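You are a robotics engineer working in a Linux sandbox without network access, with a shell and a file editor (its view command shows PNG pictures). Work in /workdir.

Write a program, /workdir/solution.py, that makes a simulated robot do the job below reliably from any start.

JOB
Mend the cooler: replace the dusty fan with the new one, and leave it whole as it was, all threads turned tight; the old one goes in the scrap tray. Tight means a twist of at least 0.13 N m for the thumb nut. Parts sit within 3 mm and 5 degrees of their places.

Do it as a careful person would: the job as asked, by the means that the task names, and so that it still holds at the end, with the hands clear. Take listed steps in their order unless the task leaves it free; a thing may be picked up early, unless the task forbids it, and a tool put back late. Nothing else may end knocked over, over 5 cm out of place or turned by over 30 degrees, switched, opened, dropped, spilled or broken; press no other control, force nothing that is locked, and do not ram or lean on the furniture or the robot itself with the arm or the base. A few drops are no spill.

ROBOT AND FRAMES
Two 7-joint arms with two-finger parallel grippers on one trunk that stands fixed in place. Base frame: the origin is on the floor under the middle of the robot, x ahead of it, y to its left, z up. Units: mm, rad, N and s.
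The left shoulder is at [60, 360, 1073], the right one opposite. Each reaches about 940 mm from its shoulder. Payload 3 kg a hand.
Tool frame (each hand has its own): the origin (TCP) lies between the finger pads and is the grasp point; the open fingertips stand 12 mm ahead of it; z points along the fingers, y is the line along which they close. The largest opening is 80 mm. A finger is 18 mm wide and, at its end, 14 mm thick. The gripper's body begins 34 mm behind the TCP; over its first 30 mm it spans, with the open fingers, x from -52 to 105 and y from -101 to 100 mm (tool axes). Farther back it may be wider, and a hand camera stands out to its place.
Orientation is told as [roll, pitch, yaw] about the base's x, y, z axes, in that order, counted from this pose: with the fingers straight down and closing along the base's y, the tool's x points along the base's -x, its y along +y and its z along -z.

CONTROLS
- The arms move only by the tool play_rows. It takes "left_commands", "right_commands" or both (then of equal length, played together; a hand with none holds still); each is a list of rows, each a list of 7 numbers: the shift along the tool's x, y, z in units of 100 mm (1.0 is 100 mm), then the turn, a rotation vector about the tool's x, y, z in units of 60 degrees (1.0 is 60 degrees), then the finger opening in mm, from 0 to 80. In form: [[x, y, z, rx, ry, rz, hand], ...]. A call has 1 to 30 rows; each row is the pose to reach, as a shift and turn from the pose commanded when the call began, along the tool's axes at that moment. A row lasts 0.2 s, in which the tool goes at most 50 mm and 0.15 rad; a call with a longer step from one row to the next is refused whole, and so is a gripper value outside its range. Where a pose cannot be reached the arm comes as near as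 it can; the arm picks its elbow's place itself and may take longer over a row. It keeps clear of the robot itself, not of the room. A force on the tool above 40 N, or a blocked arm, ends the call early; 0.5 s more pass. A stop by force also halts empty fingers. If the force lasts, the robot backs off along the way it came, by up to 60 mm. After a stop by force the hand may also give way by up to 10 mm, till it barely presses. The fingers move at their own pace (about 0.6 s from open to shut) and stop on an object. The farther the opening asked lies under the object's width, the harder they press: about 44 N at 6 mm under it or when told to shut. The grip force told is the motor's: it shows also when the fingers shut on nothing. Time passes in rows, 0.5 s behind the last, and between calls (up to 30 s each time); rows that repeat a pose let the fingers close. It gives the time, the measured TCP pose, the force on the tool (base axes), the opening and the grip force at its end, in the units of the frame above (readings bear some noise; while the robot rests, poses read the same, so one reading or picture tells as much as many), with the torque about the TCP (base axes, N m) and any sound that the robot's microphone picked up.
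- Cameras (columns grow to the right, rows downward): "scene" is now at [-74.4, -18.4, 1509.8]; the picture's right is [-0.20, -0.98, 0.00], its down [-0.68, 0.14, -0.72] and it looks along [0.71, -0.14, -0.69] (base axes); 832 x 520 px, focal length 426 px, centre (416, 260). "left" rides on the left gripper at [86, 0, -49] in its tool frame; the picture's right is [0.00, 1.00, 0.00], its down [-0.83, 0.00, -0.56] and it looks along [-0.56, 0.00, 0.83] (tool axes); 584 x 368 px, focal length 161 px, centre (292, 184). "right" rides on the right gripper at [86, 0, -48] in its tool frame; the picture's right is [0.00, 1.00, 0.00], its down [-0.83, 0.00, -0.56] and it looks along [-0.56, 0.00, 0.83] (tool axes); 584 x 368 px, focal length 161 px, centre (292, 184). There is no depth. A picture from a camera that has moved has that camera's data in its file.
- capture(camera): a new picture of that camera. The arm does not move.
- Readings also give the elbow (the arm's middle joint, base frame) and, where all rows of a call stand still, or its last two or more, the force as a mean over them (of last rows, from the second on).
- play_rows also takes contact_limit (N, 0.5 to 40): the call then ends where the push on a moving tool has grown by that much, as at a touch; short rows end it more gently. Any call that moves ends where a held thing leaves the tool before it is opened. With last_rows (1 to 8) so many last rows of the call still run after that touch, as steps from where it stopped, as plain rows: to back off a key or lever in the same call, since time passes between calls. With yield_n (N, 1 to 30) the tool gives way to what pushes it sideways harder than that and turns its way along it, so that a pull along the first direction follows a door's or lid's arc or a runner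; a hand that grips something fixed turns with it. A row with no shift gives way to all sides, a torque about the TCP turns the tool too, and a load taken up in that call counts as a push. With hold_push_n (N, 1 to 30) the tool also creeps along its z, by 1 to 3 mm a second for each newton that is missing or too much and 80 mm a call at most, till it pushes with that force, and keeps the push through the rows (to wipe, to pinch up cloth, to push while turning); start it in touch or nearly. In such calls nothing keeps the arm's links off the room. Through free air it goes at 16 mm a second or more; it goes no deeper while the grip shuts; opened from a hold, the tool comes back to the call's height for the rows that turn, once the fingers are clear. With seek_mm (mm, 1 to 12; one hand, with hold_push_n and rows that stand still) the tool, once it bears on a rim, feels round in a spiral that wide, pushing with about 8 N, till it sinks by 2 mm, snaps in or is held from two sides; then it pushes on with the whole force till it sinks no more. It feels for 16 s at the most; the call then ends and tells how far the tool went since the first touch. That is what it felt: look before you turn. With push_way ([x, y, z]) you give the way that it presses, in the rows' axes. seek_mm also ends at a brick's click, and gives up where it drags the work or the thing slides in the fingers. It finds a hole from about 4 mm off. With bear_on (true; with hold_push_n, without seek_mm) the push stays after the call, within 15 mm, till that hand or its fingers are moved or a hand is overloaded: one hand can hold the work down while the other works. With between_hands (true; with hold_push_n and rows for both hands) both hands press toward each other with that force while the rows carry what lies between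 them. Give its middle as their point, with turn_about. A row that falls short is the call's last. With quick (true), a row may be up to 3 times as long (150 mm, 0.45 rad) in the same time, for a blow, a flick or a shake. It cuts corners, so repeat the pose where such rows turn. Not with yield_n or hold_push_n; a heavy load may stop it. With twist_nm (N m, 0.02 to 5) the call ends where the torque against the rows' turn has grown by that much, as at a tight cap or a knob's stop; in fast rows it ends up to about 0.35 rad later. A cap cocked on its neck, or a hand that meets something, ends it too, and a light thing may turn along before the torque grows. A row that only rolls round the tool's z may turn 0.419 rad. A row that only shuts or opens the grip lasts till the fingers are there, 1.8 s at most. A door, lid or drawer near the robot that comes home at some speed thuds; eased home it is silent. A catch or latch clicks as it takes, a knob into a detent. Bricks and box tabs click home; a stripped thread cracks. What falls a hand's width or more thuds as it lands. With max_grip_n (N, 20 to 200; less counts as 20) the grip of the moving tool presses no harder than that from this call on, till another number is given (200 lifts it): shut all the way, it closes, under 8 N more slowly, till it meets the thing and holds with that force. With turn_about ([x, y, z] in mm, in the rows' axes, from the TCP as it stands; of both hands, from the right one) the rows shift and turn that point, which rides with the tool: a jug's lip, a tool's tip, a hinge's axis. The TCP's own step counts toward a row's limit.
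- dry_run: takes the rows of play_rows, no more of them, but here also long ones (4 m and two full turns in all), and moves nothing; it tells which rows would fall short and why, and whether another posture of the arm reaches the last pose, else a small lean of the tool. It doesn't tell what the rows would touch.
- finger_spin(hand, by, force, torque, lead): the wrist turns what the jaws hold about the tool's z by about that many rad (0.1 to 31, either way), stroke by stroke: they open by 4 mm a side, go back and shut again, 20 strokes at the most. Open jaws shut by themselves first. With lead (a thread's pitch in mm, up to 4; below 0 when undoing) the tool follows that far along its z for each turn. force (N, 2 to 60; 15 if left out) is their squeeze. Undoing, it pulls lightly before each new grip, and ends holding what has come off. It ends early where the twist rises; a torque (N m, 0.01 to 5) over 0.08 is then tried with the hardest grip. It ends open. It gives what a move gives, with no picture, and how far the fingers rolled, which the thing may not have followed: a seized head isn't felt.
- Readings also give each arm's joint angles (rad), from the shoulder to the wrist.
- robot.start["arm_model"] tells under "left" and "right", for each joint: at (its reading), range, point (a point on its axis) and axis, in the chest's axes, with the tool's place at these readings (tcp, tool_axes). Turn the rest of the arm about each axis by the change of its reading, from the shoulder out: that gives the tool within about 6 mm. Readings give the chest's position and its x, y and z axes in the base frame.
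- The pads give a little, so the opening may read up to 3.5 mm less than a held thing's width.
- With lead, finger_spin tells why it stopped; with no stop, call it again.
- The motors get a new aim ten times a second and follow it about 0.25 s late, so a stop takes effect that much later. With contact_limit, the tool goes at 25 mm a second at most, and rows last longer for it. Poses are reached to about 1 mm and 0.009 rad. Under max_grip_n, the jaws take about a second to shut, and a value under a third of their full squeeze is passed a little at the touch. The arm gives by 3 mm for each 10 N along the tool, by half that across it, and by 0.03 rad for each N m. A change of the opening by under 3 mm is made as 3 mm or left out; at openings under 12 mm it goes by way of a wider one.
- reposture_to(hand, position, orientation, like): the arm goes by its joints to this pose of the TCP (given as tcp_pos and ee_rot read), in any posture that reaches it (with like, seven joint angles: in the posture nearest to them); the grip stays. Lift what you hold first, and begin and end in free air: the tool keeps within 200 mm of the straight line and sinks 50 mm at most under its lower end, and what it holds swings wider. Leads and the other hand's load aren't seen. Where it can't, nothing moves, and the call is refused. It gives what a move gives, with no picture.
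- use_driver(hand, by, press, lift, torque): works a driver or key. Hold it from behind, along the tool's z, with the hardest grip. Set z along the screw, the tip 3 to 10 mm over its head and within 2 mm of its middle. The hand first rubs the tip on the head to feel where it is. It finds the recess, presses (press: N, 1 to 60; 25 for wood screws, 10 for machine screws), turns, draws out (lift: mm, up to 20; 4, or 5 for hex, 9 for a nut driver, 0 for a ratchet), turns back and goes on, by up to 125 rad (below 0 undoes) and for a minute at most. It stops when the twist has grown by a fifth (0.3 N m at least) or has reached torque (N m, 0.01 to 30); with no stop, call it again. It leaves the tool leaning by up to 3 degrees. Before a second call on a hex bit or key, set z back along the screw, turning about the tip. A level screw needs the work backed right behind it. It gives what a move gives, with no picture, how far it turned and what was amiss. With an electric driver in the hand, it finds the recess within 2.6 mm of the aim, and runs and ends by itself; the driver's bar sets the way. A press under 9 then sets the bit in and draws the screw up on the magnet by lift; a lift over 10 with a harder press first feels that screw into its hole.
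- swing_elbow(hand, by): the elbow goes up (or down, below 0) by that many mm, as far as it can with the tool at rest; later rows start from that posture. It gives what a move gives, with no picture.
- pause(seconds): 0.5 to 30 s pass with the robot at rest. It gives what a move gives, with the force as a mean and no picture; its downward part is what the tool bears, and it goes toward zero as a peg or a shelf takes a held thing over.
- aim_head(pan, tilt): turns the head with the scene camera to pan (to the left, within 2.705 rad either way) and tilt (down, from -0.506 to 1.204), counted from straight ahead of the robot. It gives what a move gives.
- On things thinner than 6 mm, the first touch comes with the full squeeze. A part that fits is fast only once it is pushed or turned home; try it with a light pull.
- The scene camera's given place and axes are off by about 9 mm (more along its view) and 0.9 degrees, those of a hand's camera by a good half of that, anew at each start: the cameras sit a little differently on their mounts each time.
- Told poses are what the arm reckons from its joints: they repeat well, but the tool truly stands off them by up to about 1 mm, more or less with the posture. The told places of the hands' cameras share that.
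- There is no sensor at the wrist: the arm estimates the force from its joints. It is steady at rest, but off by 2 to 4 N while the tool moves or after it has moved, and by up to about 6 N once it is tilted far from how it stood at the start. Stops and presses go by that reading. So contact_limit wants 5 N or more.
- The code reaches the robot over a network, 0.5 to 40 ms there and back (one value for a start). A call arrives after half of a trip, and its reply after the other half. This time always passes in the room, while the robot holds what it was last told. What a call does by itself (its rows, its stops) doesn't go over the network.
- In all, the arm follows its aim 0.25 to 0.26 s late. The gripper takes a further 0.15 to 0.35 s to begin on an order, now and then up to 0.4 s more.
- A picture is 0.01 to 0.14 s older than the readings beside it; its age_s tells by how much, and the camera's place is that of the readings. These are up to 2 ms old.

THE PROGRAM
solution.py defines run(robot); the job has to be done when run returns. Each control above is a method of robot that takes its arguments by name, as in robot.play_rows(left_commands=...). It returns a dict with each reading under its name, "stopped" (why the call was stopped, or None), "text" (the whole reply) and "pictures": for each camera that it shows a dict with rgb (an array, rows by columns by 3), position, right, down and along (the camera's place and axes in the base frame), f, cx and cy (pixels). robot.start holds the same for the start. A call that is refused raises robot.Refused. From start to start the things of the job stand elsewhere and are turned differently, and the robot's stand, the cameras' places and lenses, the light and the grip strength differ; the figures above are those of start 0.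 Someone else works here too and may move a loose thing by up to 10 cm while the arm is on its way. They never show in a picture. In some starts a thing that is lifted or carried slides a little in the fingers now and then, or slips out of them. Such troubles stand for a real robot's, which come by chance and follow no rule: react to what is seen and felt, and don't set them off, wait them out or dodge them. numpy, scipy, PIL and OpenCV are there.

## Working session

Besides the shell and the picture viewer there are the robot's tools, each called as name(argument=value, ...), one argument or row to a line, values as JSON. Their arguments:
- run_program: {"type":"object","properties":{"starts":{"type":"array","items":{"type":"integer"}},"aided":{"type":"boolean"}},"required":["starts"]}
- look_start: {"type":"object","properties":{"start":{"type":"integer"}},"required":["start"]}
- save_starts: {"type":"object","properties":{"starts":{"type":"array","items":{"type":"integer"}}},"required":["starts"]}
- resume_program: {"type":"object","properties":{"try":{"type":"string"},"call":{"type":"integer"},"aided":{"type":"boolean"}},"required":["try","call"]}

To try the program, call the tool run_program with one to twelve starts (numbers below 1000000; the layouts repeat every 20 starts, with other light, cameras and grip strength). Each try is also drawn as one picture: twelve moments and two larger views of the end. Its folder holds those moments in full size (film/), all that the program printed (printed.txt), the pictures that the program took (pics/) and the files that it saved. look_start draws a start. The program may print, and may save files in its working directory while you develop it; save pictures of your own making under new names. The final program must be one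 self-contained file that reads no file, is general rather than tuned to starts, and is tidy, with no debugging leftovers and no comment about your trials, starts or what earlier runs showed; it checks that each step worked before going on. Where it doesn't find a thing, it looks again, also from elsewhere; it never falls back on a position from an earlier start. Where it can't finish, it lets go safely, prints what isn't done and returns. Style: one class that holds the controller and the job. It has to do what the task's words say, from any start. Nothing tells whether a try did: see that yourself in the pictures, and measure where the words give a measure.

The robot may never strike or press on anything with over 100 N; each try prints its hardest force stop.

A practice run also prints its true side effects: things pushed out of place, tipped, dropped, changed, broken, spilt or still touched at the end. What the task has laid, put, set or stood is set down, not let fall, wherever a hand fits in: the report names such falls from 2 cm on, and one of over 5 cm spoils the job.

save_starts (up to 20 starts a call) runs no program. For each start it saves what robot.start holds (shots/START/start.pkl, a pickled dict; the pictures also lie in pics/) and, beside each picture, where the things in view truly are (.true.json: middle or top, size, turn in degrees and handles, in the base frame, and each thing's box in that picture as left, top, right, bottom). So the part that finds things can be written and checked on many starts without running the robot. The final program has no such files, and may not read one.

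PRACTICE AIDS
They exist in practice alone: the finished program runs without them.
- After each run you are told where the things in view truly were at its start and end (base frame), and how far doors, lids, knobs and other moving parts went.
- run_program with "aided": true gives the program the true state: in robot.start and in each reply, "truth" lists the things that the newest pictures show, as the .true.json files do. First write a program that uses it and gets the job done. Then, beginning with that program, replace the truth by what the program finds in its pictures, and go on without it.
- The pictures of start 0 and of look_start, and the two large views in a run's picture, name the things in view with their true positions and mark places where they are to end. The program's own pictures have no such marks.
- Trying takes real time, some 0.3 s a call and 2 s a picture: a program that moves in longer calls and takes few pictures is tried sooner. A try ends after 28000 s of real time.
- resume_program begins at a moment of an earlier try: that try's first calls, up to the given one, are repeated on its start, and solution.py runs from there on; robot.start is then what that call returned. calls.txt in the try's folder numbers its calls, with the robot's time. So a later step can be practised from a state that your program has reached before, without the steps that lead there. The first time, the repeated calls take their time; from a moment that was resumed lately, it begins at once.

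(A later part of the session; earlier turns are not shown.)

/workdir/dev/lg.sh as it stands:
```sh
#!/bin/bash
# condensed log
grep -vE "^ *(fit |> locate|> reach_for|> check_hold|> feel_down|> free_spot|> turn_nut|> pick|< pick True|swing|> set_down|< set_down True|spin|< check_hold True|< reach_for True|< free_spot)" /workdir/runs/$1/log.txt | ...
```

run_program(
  starts=[20,22,24,25,27,29,30,31,32,34,35,39],
)

```text
start 20: the program ran to its end; ended at 907 s after 477 calls; force stops 0; side effects: none; picture: runs/021_start20/film.png
truly, at the start (base frame, mm): new fan middle [717.0, 61.0, 746.0], turned 139.0 degrees; copper heat pipe middle [798.0, -131.0, 762.0], turned -90.0 degrees; clamp bar middle [790.0, -78.0, 777.0], turned -90.0 degrees; thumb nut middle [790.0, -48.0, 781.0], turned -90.0 degrees; thumb nut middle [790.0, -108.0, 781.0], turned -90.0 degrees; dusty fan middle [754.0, -172.0, 760.0], turned -90.0 degrees; scrap tray top [797.0, -345.0, 744.0], turned -90.0 degrees; rubber foot middle [657.0, 265.0, 746.0], turned -95.0 degrees; rubber foot middle [717.0, 265.0, 746.0], turned -81.0 degrees; scrap tray middle [797.0, -345.0, 751.0], turned -90.0 degrees; plug block middle [787.0, 265.0, 750.0], turned -82.0 degrees; battery cover middle [737.0, 345.0, 750.0], turned 2.0 degrees; battery cell middle [645.0, 450.0, 753.0], turned -180.0 degrees
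truly, at the end (base frame, mm): new fan middle [754.0, -172.0, 760.0], turned -90.0 degrees; copper heat pipe middle [799.0, -131.0, 762.0], turned -90.0 degrees; clamp bar middle [790.0, -78.0, 777.0], turned -90.0 degrees; thumb nut middle [790.0, -48.0, 781.0], turned 106.0 degrees; thumb nut middle [790.0, -108.0, 781.0], turned 178.0 degrees; dusty fan middle [796.0, -346.0, 750.0], turned -90.0 degrees; scrap tray top [797.0, -345.0, 744.0], turned -90.0 degrees; battery cell middle [645.0, 450.0, 753.0], turned -180.0 degrees; scrap tray middle [797.0, -345.0, 751.0], turned -90.0 degrees; rubber foot middle [657.0, 265.0, 746.0], turned -95.0 degrees; cell holder middle [653.0, 550.0, 745.0], turned -90.0 degrees
Done: the cooler has its new fan and the dusty one lies in the scrap tray.

start 22: the program ran to its end; ended at 971 s after 506 calls; force stops 0; side effects: none; picture: runs/021_start22/film.png
truly, at the start (base frame, mm): new fan middle [432.0, -89.0, 746.0], turned 96.0 degrees; copper heat pipe middle [598.0, -131.0, 762.0], turned -90.0 degrees; clamp bar middle [590.0, -78.0, 777.0], turned -90.0 degrees; thumb nut middle [590.0, -48.0, 781.0], turned -90.0 degrees; thumb nut middle [590.0, -108.0, 781.0], turned -90.0 degrees; dusty fan middle [554.0, -172.0, 760.0], turned -90.0 degrees; scrap tray top [597.0, -345.0, 744.0], turned -90.0 degrees; scrap tray middle [597.0, -345.0, 751.0], turned -90.0 degrees; plug block middle [587.0, 265.0, 750.0], turned -82.0 degrees; rubber foot middle [517.0, 265.0, 746.0], turned -81.0 degrees; battery cover middle [537.0, 345.0, 750.0], turned 2.0 degrees; rubber foot middle [457.0, 265.0, 746.0], turned -95.0 degrees; leaflet middle [794.0, -213.0, 873.0], turned -83.0 degrees
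truly, at the end (base frame, mm): new fan middle [554.0, -172.0, 760.0], turned -90.0 degrees; copper heat pipe middle [599.0, -131.0, 762.0], turned -90.0 degrees; clamp bar middle [591.0, -78.0, 777.0], turned -90.0 degrees; thumb nut middle [590.0, -48.0, 781.0], turned -108.0 degrees; thumb nut middle [590.0, -108.0, 781.0], turned -41.0 degrees; dusty fan middle [596.0, -345.0, 750.0], turned -90.0 degrees; scrap tray top [597.0, -345.0, 744.0], turned -90.0 degrees; scrap tray middle [597.0, -345.0, 751.0], turned -90.0 degrees; battery cell middle [445.0, 450.0, 753.0], turned 180.0 degrees; battery cover middle [537.0, 345.0, 750.0], turned 2.0 degrees; rubber foot middle [457.0, 265.0, 746.0], turned -95.0 degrees; protection board middle [492.0, 550.0, 753.0], turned -90.0 degrees; cell holder middle [453.0, 550.0, 745.0], turned -90.0 degrees; leaflet middle [794.0, -213.0, 873.0], turned -83.0 degrees; rubber foot middle [517.0, 265.0, 746.0], turned -81.0 degrees; plug block middle [587.0, 265.0, 750.0], turned -82.0 degrees
Done: the cooler has its new fan and the dusty one lies in the scrap tray.

start 24: the program ran to its end; ended at 896 s after 470 calls; force stops 0; side effects: none; picture: runs/021_start24/film.png
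truly, at the start (base frame, mm): new fan middle [542.0, 84.0, 746.0], turned 156.0 degrees; copper heat pipe middle [548.0, -131.0, 762.0], turned -90.0 degrees; clamp bar middle [540.0, -78.0, 777.0], turned -90.0 degrees; thumb nut middle [540.0, -48.0, 781.0], turned -90.0 degrees; thumb nut middle [540.0, -108.0, 781.0], turned -90.0 degrees; dusty fan middle [504.0, -172.0, 760.0], turned -90.0 degrees; scrap tray top [547.0, -345.0, 744.0], turned -90.0 degrees; scrap tray middle [547.0, -345.0, 751.0], turned -90.0 degrees; rubber foot middle [407.0, 265.0, 746.0], turned -95.0 degrees; rubber foot middle [467.0, 265.0, 746.0], turned -81.0 degrees; plug block middle [537.0, 265.0, 750.0], turned -82.0 degrees; leaflet middle [820.0, -124.0, 873.0], turned -84.0 degrees; battery cover middle [487.0, 345.0, 750.0], turned 2.0 degrees
truly, at the end (base frame, mm): new fan middle [504.0, -172.0, 760.0], turned -90.0 degrees; copper heat pipe middle [548.0, -131.0, 762.0], turned -90.0 degrees; clamp bar middle [540.0, -77.0, 777.0], turned -90.0 degrees; thumb nut middle [540.0, -48.0, 781.0], turned 63.0 degrees; thumb nut middle [540.0, -108.0, 781.0], turned 76.0 degrees; dusty fan middle [549.0, -345.0, 750.0], turned -90.0 degrees; scrap tray top [547.0, -345.0, 744.0], turned -90.0 degrees; scrap tray middle [547.0, -345.0, 751.0], turned -90.0 degrees; battery cell middle [395.0, 450.0, 753.0], turned -180.0 degrees; battery cover middle [487.0, 345.0, 750.0], turned 2.0 degrees; rubber foot middle [407.0, 265.0, 746.0], turned -95.0 degrees; protection board middle [442.0, 550.0, 753.0], turned -90.0 degrees; rubber foot middle [467.0, 265.0, 746.0], turned -81.0 degrees; cell holder middle [403.0, 550.0, 745.0], turned -90.0 degrees; plug block middle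 [537.0, 265.0, 750.0], turned -82.0 degrees; leaflet middle [820.0, -124.0, 873.0], turned -84.0 degrees
Done: the cooler has its new fan and the dusty one lies in the scrap tray.

start 25: the program ran to its end; ended at 1259 s after 533 calls; force stops 0; side effects: none; picture: runs/021_start25/film.png
truly, at the start (base frame, mm): new fan middle [553.0, 84.0, 746.0], turned -162.0 degrees; copper heat pipe middle [598.0, -181.0, 762.0], turned -90.0 degrees; clamp bar middle [590.0, -128.0, 777.0], turned -90.0 degrees; thumb nut middle [590.0, -98.0, 781.0], turned -90.0 degrees; thumb nut middle [590.0, -158.0, 781.0], turned -90.0 degrees; dusty fan middle [554.0, -222.0, 760.0], turned -90.0 degrees; scrap tray top [597.0, -395.0, 744.0], turned -90.0 degrees; plug block middle [587.0, 215.0, 750.0], turned -82.0 degrees; rubber foot middle [517.0, 215.0, 746.0], turned -81.0 degrees; battery cover middle [537.0, 295.0, 750.0], turned 2.0 degrees; rubber foot middle [457.0, 215.0, 746.0], turned -95.0 degrees; scrap tray middle [597.0, -395.0, 751.0], turned -90.0 degrees; battery cell middle [445.0, 400.0, 753.0], turned -180.0 degrees
truly, at the end (base frame, mm): new fan middle [554.0, -222.0, 760.0], turned -90.0 degrees; copper heat pipe middle [599.0, -180.0, 762.0], turned -90.0 degrees; clamp bar middle [590.0, -127.0, 777.0], turned -90.0 degrees; thumb nut middle [590.0, -98.0, 781.0], turned 47.0 degrees; thumb nut middle [590.0, -158.0, 781.0], turned 100.0 degrees; dusty fan middle [597.0, -396.0, 750.0], turned -90.0 degrees; scrap tray top [597.0, -395.0, 744.0], turned -90.0 degrees; battery cell middle [445.0, 400.0, 753.0], turned -180.0 degrees; scrap tray middle [597.0, -395.0, 751.0], turned -90.0 degrees; protection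 board middle [492.0, 500.0, 753.0], turned -90.0 degrees; cell holder middle [453.0, 500.0, 745.0], turned -90.0 degrees; battery cover middle [537.0, 295.0, 750.0], turned 2.0 degrees; rubber foot middle [457.0, 215.0, 746.0], turned -95.0 degrees; rubber foot middle [517.0, 215.0, 746.0], turned -81.0 degrees; plug block middle [587.0, 215.0, 750.0], turned -82.0 degrees
Done: the cooler has its new fan and the dusty one lies in the scrap tray.

start 27: the program ran to its end; ended at 1104 s after 685 calls; force stops 0; side effects: none; picture: runs/021_start27/film.png
truly, at the start (base frame, mm): new fan middle [583.0, 162.0, 746.0], turned -35.0 degrees; copper heat pipe middle [548.0, -131.0, 762.0], turned -90.0 degrees; clamp bar middle [540.0, -78.0, 777.0], turned -90.0 degrees; thumb nut middle [540.0, -48.0, 781.0], turned -90.0 degrees; thumb nut middle [540.0, -108.0, 781.0], turned -90.0 degrees; dusty fan middle [504.0, -172.0, 760.0], turned -90.0 degrees; scrap tray top [547.0, -345.0, 744.0], turned -90.0 degrees; plug block middle [537.0, 265.0, 750.0], turned -82.0 degrees; rubber foot middle [467.0, 265.0, 746.0], turned -81.0 degrees; battery cover middle [487.0, 345.0, 750.0], turned 2.0 degrees; scrap tray middle [547.0, -345.0, 751.0], turned -90.0 degrees; rubber foot middle [407.0, 265.0, 746.0], turned -95.0 degrees; leaflet middle [758.0, -242.0, 873.0], turned -98.0 degrees; battery cell middle [395.0, 450.0, 753.0], turned -180.0 degrees
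truly, at the end (base frame, mm): new fan middle [504.0, -172.0, 760.0], turned -90.0 degrees; copper heat pipe middle [549.0, -131.0, 762.0], turned -90.0 degrees; clamp bar middle [540.0, -77.0, 777.0], turned -90.0 degrees; thumb nut middle [540.0, -48.0, 781.0], turned 48.0 degrees; thumb nut middle [540.0, -108.0, 781.0], turned 51.0 degrees; dusty fan middle [547.0, -346.0, 750.0], turned -89.0 degrees; scrap tray top [547.0, -345.0, 744.0], turned -90.0 degrees; scrap tray middle [547.0, -345.0, 751.0], turned -90.0 degrees; battery cell middle [395.0, 450.0, 753.0], turned -180.0 degrees; leaflet middle [758.0, -242.0, 873.0], turned -98.0 degrees; battery cover middle [487.0, 345.0, 750.0], turned 2.0 degrees; rubber foot middle [407.0, 265.0, 746.0], turned -95.0 degrees; protection board middle [442.0, 550.0, 753.0], turned -90.0 degrees; rubber foot middle [467.0, 265.0, 746.0], turned -81.0 degrees; cell holder middle [403.0, 550.0, 745.0], turned -90.0 degrees; plug block middle [537.0, 265.0, 750.0], turned -82.0 degrees
Done: the cooler has its new fan and the dusty one lies in the scrap tray.

start 29: the program ran to its end; ended at 1028 s after 494 calls; force stops 0; side effects: none; picture: runs/021_start29/film.png
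truly, at the start (base frame, mm): new fan middle [566.0, 160.0, 746.0], turned 110.0 degrees; copper heat pipe middle [598.0, -131.0, 762.0], turned -90.0 degrees; clamp bar middle [590.0, -78.0, 777.0], turned -90.0 degrees; thumb nut middle [590.0, -48.0, 781.0], turned -90.0 degrees; thumb nut middle [590.0, -108.0, 781.0], turned -90.0 degrees; dusty fan middle [554.0, -172.0, 760.0], turned -90.0 degrees; scrap tray top [597.0, -345.0, 744.0], turned -90.0 degrees; scrap tray middle [597.0, -345.0, 751.0], turned -90.0 degrees; plug block middle [587.0, 265.0, 750.0], turned -82.0 degrees; rubber foot middle [517.0, 265.0, 746.0], turned -81.0 degrees; leaflet middle [792.0, -128.0, 873.0], turned -86.0 degrees; rubber foot middle [457.0, 265.0, 746.0], turned -95.0 degrees; battery cover middle [537.0, 345.0, 750.0], turned 2.0 degrees
truly, at the end (base frame, mm): new fan middle [555.0, -172.0, 760.0], turned -90.0 degrees; copper heat pipe middle [598.0, -130.0, 762.0], turned -90.0 degrees; clamp bar middle [591.0, -78.0, 777.0], turned -90.0 degrees; thumb nut middle [590.0, -48.0, 781.0], turned 89.0 degrees; thumb nut middle [590.0, -108.0, 781.0], turned 50.0 degrees; dusty fan middle [598.0, -345.0, 750.0], turned -90.0 degrees; scrap tray top [597.0, -345.0, 744.0], turned -90.0 degrees; scrap tray middle [597.0, -345.0, 751.0], turned -90.0 degrees; battery cell middle [445.0, 450.0, 753.0], turned -180.0 degrees; battery cover middle [537.0, 345.0, 750.0], turned 2.0 degrees; rubber foot middle [457.0, 265.0, 746.0], turned -95.0 degrees; protection board middle [492.0, 550.0, 753.0], turned -90.0 degrees; cell holder middle [453.0, 550.0, 745.0], turned -90.0 degrees; rubber foot middle [517.0, 265.0, 746.0], turned -81.0 degrees; leaflet middle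 [792.0, -128.0, 873.0], turned -86.0 degrees; plug block middle [587.0, 265.0, 750.0], turned -82.0 degrees
Done: the cooler has its new fan and the dusty one lies in the scrap tray.

start 30: the program ran to its end; ended at 909 s after 481 calls; force stops 0; side effects: none; picture: runs/021_start30/film.png
truly, at the start (base frame, mm): new fan middle [637.0, -15.0, 746.0], turned 100.0 degrees; copper heat pipe middle [698.0, -231.0, 762.0], turned -90.0 degrees; clamp bar middle [690.0, -178.0, 777.0], turned -90.0 degrees; thumb nut middle [690.0, -148.0, 781.0], turned -90.0 degrees; thumb nut middle [690.0, -208.0, 781.0], turned -90.0 degrees; dusty fan middle [654.0, -272.0, 760.0], turned -90.0 degrees; scrap tray top [697.0, -445.0, 744.0], turned -90.0 degrees; rubber foot middle [557.0, 165.0, 746.0], turned -95.0 degrees; rubber foot middle [617.0, 165.0, 746.0], turned -81.0 degrees; scrap tray middle [697.0, -445.0, 751.0], turned -90.0 degrees; plug block middle [687.0, 165.0, 750.0], turned -82.0 degrees; battery cover middle [637.0, 245.0, 750.0], turned 2.0 degrees; battery cell middle [545.0, 350.0, 753.0], turned -180.0 degrees
truly, at the end (base frame, mm): new fan middle [655.0, -272.0, 760.0], turned -90.0 degrees; copper heat pipe middle [699.0, -231.0, 762.0], turned -90.0 degrees; clamp bar middle [691.0, -178.0, 777.0], turned -90.0 degrees; thumb nut middle [690.0, -148.0, 781.0], turned 53.0 degrees; thumb nut middle [690.0, -208.0, 781.0], turned 95.0 degrees; dusty fan middle [699.0, -447.0, 750.0], turned -92.0 degrees; scrap tray top [697.0, -445.0, 744.0], turned -90.0 degrees; battery cell middle [545.0, 350.0, 753.0], turned -180.0 degrees; cell holder middle [553.0, 450.0, 745.0], turned -90.0 degrees; protection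 board middle [592.0, 450.0, 753.0], turned -90.0 degrees; scrap tray middle [697.0, -445.0, 751.0], turned -90.0 degrees; battery cover middle [637.0, 245.0, 750.0], turned 2.0 degrees; rubber foot middle [557.0, 165.0, 746.0], turned -95.0 degrees
Done: the cooler has its new fan and the dusty one lies in the scrap tray.

start 31: the program ran to its end; ended at 913 s after 499 calls; force stops 0; side effects: none; picture: runs/021_start31/film.png
truly, at the start (base frame, mm): new fan middle [505.0, 151.0, 746.0], turned -31.0 degrees; copper heat pipe middle [598.0, -131.0, 762.0], turned -90.0 degrees; clamp bar middle [590.0, -78.0, 777.0], turned -90.0 degrees; thumb nut middle [590.0, -48.0, 781.0], turned -90.0 degrees; thumb nut middle [590.0, -108.0, 781.0], turned -90.0 degrees; dusty fan middle [554.0, -172.0, 760.0], turned -90.0 degrees; scrap tray top [597.0, -345.0, 744.0], turned -90.0 degrees; rubber foot middle [457.0, 265.0, 746.0], turned -95.0 degrees; rubber foot middle [517.0, 265.0, 746.0], turned -81.0 degrees; scrap tray middle [597.0, -345.0, 751.0], turned -90.0 degrees; plug block middle [587.0, 265.0, 750.0], turned -82.0 degrees; battery cover middle [537.0, 345.0, 750.0], turned 2.0 degrees; leaflet middle [819.0, -84.0, 873.0], turned -99.0 degrees
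truly, at the end (base frame, mm): new fan middle [554.0, -172.0, 760.0], turned -90.0 degrees; copper heat pipe middle [599.0, -131.0, 762.0], turned -90.0 degrees; clamp bar middle [591.0, -77.0, 777.0], turned -90.0 degrees; thumb nut middle [590.0, -48.0, 781.0], turned -110.0 degrees; thumb nut middle [590.0, -108.0, 781.0], turned -107.0 degrees; dusty fan middle [599.0, -346.0, 750.0], turned -90.0 degrees; scrap tray top [597.0, -345.0, 744.0], turned -90.0 degrees; scrap tray middle [597.0, -345.0, 751.0], turned -90.0 degrees; battery cell middle [445.0, 450.0, 753.0], turned -180.0 degrees; battery cover middle [537.0, 345.0, 750.0], turned 2.0 degrees; rubber foot middle [457.0, 265.0, 746.0], turned -95.0 degrees; protection board middle [492.0, 550.0, 753.0], turned -90.0 degrees; cell holder middle [453.0, 550.0, 745.0], turned -90.0 degrees; rubber foot middle [517.0, 265.0, 746.0], turned -81.0 degrees; plug block middle [587.0, 265.0, 750.0], turned -82.0 degrees; leaflet middle [819.0, -84.0, 873.0], turned -99.0 degrees
Done: the cooler has its new fan and the dusty one lies in the scrap tray.

start 32: the program ran to its end; ended at 915 s after 491 calls; force stops 0; side effects: none; picture: runs/021_start32/film.png
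truly, at the start (base frame, mm): new fan middle [650.0, 72.0, 746.0], turned 109.0 degrees; copper heat pipe middle [548.0, -131.0, 762.0], turned -90.0 degrees; clamp bar middle [540.0, -78.0, 777.0], turned -90.0 degrees; thumb nut middle [540.0, -48.0, 781.0], turned -90.0 degrees; thumb nut middle [540.0, -108.0, 781.0], turned -90.0 degrees; dusty fan middle [504.0, -172.0, 760.0], turned -90.0 degrees; scrap tray top [547.0, -345.0, 744.0], turned -90.0 degrees; scrap tray middle [547.0, -345.0, 751.0], turned -90.0 degrees; rubber foot middle [407.0, 265.0, 746.0], turned -95.0 degrees; rubber foot middle [467.0, 265.0, 746.0], turned -81.0 degrees; plug block middle [537.0, 265.0, 750.0], turned -82.0 degrees; leaflet middle [827.0, -243.0, 873.0], turned -97.0 degrees; battery cover middle [487.0, 345.0, 750.0], turned 2.0 degrees
truly, at the end (base frame, mm): new fan middle [504.0, -172.0, 760.0], turned -90.0 degrees; copper heat pipe middle [548.0, -130.0, 762.0], turned -90.0 degrees; clamp bar middle [541.0, -77.0, 777.0], turned -90.0 degrees; thumb nut middle [540.0, -48.0, 781.0], turned -15.0 degrees; thumb nut middle [540.0, -108.0, 781.0], turned 61.0 degrees; dusty fan middle [547.0, -345.0, 750.0], turned -89.0 degrees; scrap tray top [547.0, -345.0, 744.0], turned -90.0 degrees; scrap tray middle [547.0, -345.0, 751.0], turned -90.0 degrees; battery cell middle [395.0, 450.0, 753.0], turned -180.0 degrees; battery cover middle [487.0, 345.0, 750.0], turned 2.0 degrees; rubber foot middle [407.0, 265.0, 746.0], turned -95.0 degrees; protection board middle [442.0, 550.0, 753.0], turned -90.0 degrees; rubber foot middle [467.0, 265.0, 746.0], turned -81.0 degrees; cell holder middle [403.0, 550.0, 745.0], turned -90.0 degrees; plug block middle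 [537.0, 265.0, 750.0], turned -82.0 degrees; leaflet middle [827.0, -243.0, 873.0], turned -97.0 degrees
Done: the cooler has its new fan and the dusty one lies in the scrap tray.

start 34: the program ran to its end; ended at 977 s after 507 calls; force stops 0; side effects: none; picture: runs/021_start34/film.png
truly, at the start (base frame, mm): new fan middle [334.0, -219.0, 746.0], turned 15.0 degrees; copper heat pipe middle [498.0, -131.0, 762.0], turned -90.0 degrees; clamp bar middle [490.0, -78.0, 777.0], turned -90.0 degrees; thumb nut middle [490.0, -48.0, 781.0], turned -90.0 degrees; thumb nut middle [490.0, -108.0, 781.0], turned -90.0 degrees; dusty fan middle [454.0, -172.0, 760.0], turned -90.0 degrees; scrap tray top [497.0, -345.0, 744.0], turned -90.0 degrees; leaflet middle [756.0, -68.0, 873.0], turned -94.0 degrees; scrap tray middle [497.0, -345.0, 751.0], turned -90.0 degrees; plug block middle [487.0, 265.0, 750.0], turned -82.0 degrees
truly, at the end (base frame, mm): new fan middle [454.0, -172.0, 760.0], turned -90.0 degrees; copper heat pipe middle [499.0, -130.0, 762.0], turned -90.0 degrees; clamp bar middle [490.0, -77.0, 777.0], turned -90.0 degrees; thumb nut middle [490.0, -48.0, 781.0], turned 57.0 degrees; thumb nut middle [490.0, -108.0, 781.0], turned 48.0 degrees; dusty fan middle [497.0, -345.0, 750.0], turned -89.0 degrees; scrap tray top [497.0, -345.0, 744.0], turned -90.0 degrees; scrap tray middle [497.0, -345.0, 751.0], turned -90.0 degrees; battery cover middle [437.0, 345.0, 750.0], turned 2.0 degrees; rubber foot middle [417.0, 265.0, 746.0], turned -81.0 degrees; rubber foot middle [357.0, 265.0, 746.0], turned -95.0 degrees; plug block middle [487.0, 265.0, 750.0], turned -82.0 degrees; cell holder middle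 [353.0, 550.0, 745.0], turned -90.0 degrees; leaflet middle [756.0, -68.0, 873.0], turned -94.0 degrees; leaflet middle [715.0, 550.0, 873.0], turned -90.0 degrees
Done: the cooler has its new fan and the dusty one lies in the scrap tray.

start 35: the program ran to its end; ended at 1190 s after 519 calls; force stops 0; side effects: none; picture: runs/021_start35/film.png
truly, at the start (base frame, mm): new fan middle [623.0, -145.0, 746.0], turned 102.0 degrees; copper heat pipe middle [548.0, -181.0, 762.0], turned -90.0 degrees; clamp bar middle [540.0, -128.0, 777.0], turned -90.0 degrees; thumb nut middle [540.0, -98.0, 781.0], turned -90.0 degrees; thumb nut middle [540.0, -158.0, 781.0], turned -90.0 degrees; dusty fan middle [504.0, -222.0, 760.0], turned -90.0 degrees; scrap tray top [547.0, -395.0, 744.0], turned -90.0 degrees; scrap tray middle [547.0, -395.0, 751.0], turned -90.0 degrees; plug block middle [537.0, 215.0, 750.0], turned -82.0 degrees; rubber foot middle [467.0, 215.0, 746.0], turned -81.0 degrees; battery cover middle [487.0, 295.0, 750.0], turned 2.0 degrees; leaflet middle [834.0, -293.0, 873.0], turned -97.0 degrees; rubber foot middle [407.0, 215.0, 746.0], turned -95.0 degrees
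truly, at the end (base frame, mm): new fan middle [504.0, -222.0, 760.0], turned -90.0 degrees; copper heat pipe middle [549.0, -180.0, 762.0], turned -90.0 degrees; clamp bar middle [540.0, -128.0, 777.0], turned -90.0 degrees; thumb nut middle [540.0, -98.0, 781.0], turned -114.0 degrees; thumb nut middle [540.0, -158.0, 781.0], turned -50.0 degrees; dusty fan middle [566.0, -419.0, 750.0], turned -91.0 degrees; scrap tray top [547.0, -395.0, 744.0], turned -90.0 degrees; scrap tray middle [547.0, -395.0, 751.0], turned -90.0 degrees; battery cell middle [395.0, 400.0, 753.0], turned -180.0 degrees; protection board middle [442.0, 500.0, 753.0], turned -90.0 degrees; cell holder middle [403.0, 500.0, 745.0], turned -90.0 degrees; battery cover middle [487.0, 295.0, 750.0], turned 2.0 degrees; rubber foot middle [407.0, 215.0, 746.0], turned -95.0 degrees; rubber foot middle [467.0, 215.0, 746.0], turned -81.0 degrees; leaflet middle [834.0, -293.0, 873.0], turned -97.0 degrees; plug block middle [537.0, 215.0, 750.0], turned -82.0 degrees
Done: the cooler has its new fan and the dusty one lies in the scrap tray.

start 39: the program ran to its end; ended at 1073 s after 516 calls; force stops 0; side effects: none; picture: runs/021_start39/film.png
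truly, at the start (base frame, mm): new fan middle [698.0, 60.0, 746.0], turned 24.0 degrees; copper heat pipe middle [548.0, -181.0, 762.0], turned -90.0 degrees; clamp bar middle [540.0, -128.0, 777.0], turned -90.0 degrees; thumb nut middle [540.0, -98.0, 781.0], turned -90.0 degrees; thumb nut middle [540.0, -158.0, 781.0], turned -90.0 degrees; dusty fan middle [504.0, -222.0, 760.0], turned -90.0 degrees; scrap tray top [547.0, -395.0, 744.0], turned -90.0 degrees; rubber foot middle [467.0, 215.0, 746.0], turned -81.0 degrees; plug block middle [537.0, 215.0, 750.0], turned -82.0 degrees; rubber foot middle [407.0, 215.0, 746.0], turned -95.0 degrees; scrap tray middle [547.0, -395.0, 751.0], turned -90.0 degrees; battery cover middle [487.0, 295.0, 750.0], turned 2.0 degrees; leaflet middle [759.0, -263.0, 873.0], turned -83.0 degrees
truly, at the end (base frame, mm): new fan middle [504.0, -222.0, 760.0], turned -90.0 degrees; copper heat pipe middle [548.0, -181.0, 762.0], turned -90.0 degrees; clamp bar middle [541.0, -127.0, 777.0], turned -90.0 degrees; thumb nut middle [540.0, -98.0, 781.0], turned 61.0 degrees; thumb nut middle [540.0, -158.0, 781.0], turned 68.0 degrees; dusty fan middle [563.0, -370.0, 750.0], turned -88.0 degrees; scrap tray top [547.0, -395.0, 744.0], turned -90.0 degrees; scrap tray middle [547.0, -395.0, 751.0], turned -90.0 degrees; battery cell middle [395.0, 400.0, 753.0], turned 180.0 degrees; protection board middle [442.0, 500.0, 753.0], turned -90.0 degrees; leaflet middle [763.0, -359.0, 873.0], turned -78.0 degrees; cell holder middle [403.0, 500.0, 745.0], turned -90.0 degrees; battery cover middle [487.0, 295.0, 750.0], turned 2.0 degrees; rubber foot middle [407.0, 215.0, 746.0], turned -95.0 degrees; rubber foot middle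 [467.0, 215.0, 746.0], turned -81.0 degrees; plug block middle [537.0, 215.0, 750.0], turned -82.0 degrees
Done: the cooler has its new fan and the dusty one lies in the scrap tray.
```

```bash
cd /workdir; cp solution.py dev/solution_021.py; for s in 20 22 24 25 27 29 30 31 32 34 35 39; do echo "== $s $(grep END runs/021_start$s/log.txt) pecks $(grep -c '< feel_down' runs/021_start$s/log.txt)"; dev/lg.sh 021_start$s 150 | grep -E "^!!|False|^< hunt" | tail -n +3 | cut -c1-140| head -12; done
```

```text
== 20  END t 907.0 cpu 10.580229235 calls 477 pics 92 elbow y -375.8 pecks 10
== 22  END t 971.2 cpu 16.096381825 calls 506 pics 96 elbow y -387.8 pecks 10
< hunt  ('(-147.8 -170.2 -0.9 | -0.1 -0.2 -1.4)', [])
< hunt  ('(-164.6 -89.6 -0.4 | -0.1 -0.1 -0.8)', [])
== 24  END t 896.0 cpu 10.656614104 calls 470 pics 92 elbow y -369.1 pecks 10
== 25  END t 1259.1 cpu 11.972627027 calls 533 pics 96 elbow y -377.0 pecks 10
< hunt  ('(110.1 -41.3 -0.1 | -0.0 0.0 -0.0)', [])
< hunt  ('(75.9 -84.7 0.0 | -0.0 -0.0 0.0)', [])
== 27  END t 1104.2 cpu 18.448460626 calls 685 pics 113 elbow y -368.9 pecks 30
< check_hold False (4.9, 52.7, '(0.0 -0.5 30.0 | -0.2 0.4 0.1)')
< pick False 
< hunt  ('(-174.0 -76.0 -0.0 | -0.6 0.0 0.4)', [])
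!! call 298 stopped in row 3 (right hand): the held thing left the tool; the commanded pose is now the measured one
< insert False 
< insert False 
< set_down False 
!! call 496 stopped in row 5 (right hand): the held thing left the tool; the commanded pose is now the measured one
< set_down False 
!! call 580 stopped in row 4 (right hand): the held thing left the tool; the commanded pose is now the measured one
< insert False 
< hunt  ('(1.0 98.5 -0.1 | -0.0 -0.0 0.0)', [])
== 29  END t 1027.6 cpu 10.812434847 calls 494 pics 92 elbow y -376.0 pecks 10
== 30  END t 909.2 cpu 10.543131548 calls 481 pics 92 elbow y -426.1 pecks 10
== 31  END t 913.1 cpu 11.616129675 calls 499 pics 99 elbow y -366.1 pecks 9
!! call 115 stopped in row 10 (right hand): the held thing left the tool; the commanded pose is now the measured one
< set_down False 
< hunt  ('(-83.9 -29.3 14.0 | -0.0 -0.0 -0.0)', [])
!! call 194 stopped in row 17 (right hand): the held thing left the tool; the commanded pose is now the measured one
< set_down False 
== 32  END t 915.0 cpu 11.474904567 calls 491 pics 96 elbow y -370.0 pecks 10
< pick False 
< hunt  ('(78.0 33.2 0.0 | 0.1 0.0 0.0)', [])
== 34  END t 977.0 cpu 11.660495067 calls 507 pics 97 elbow y -374.0 pecks 10
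!! call 142 stopped in row 6 (right hand): the held thing left the tool; the commanded pose is now the measured one
< set_down False 
< hunt  ('(-30.1 -4.9 14.2 | 0.0 -0.1 21.5)', [])
== 35  END t 1190.2 cpu 14.201889705 calls 519 pics 95 elbow y -406.9 pecks 10
< hunt  ('(27.5 -292.8 0.3 | -0.3 -0.3 -0.7)', [])
== 39  END t 1072.7 cpu 17.949428885000003 calls 516 pics 99 elbow y -373.0 pecks 10
< hunt  ('(24.9 -242.5 0.2 | -0.1 -0.3 0.7)', [])
< hunt  ('(158.4 187.5 -0.4 | 0.2 0.1 114.2)', [])
```

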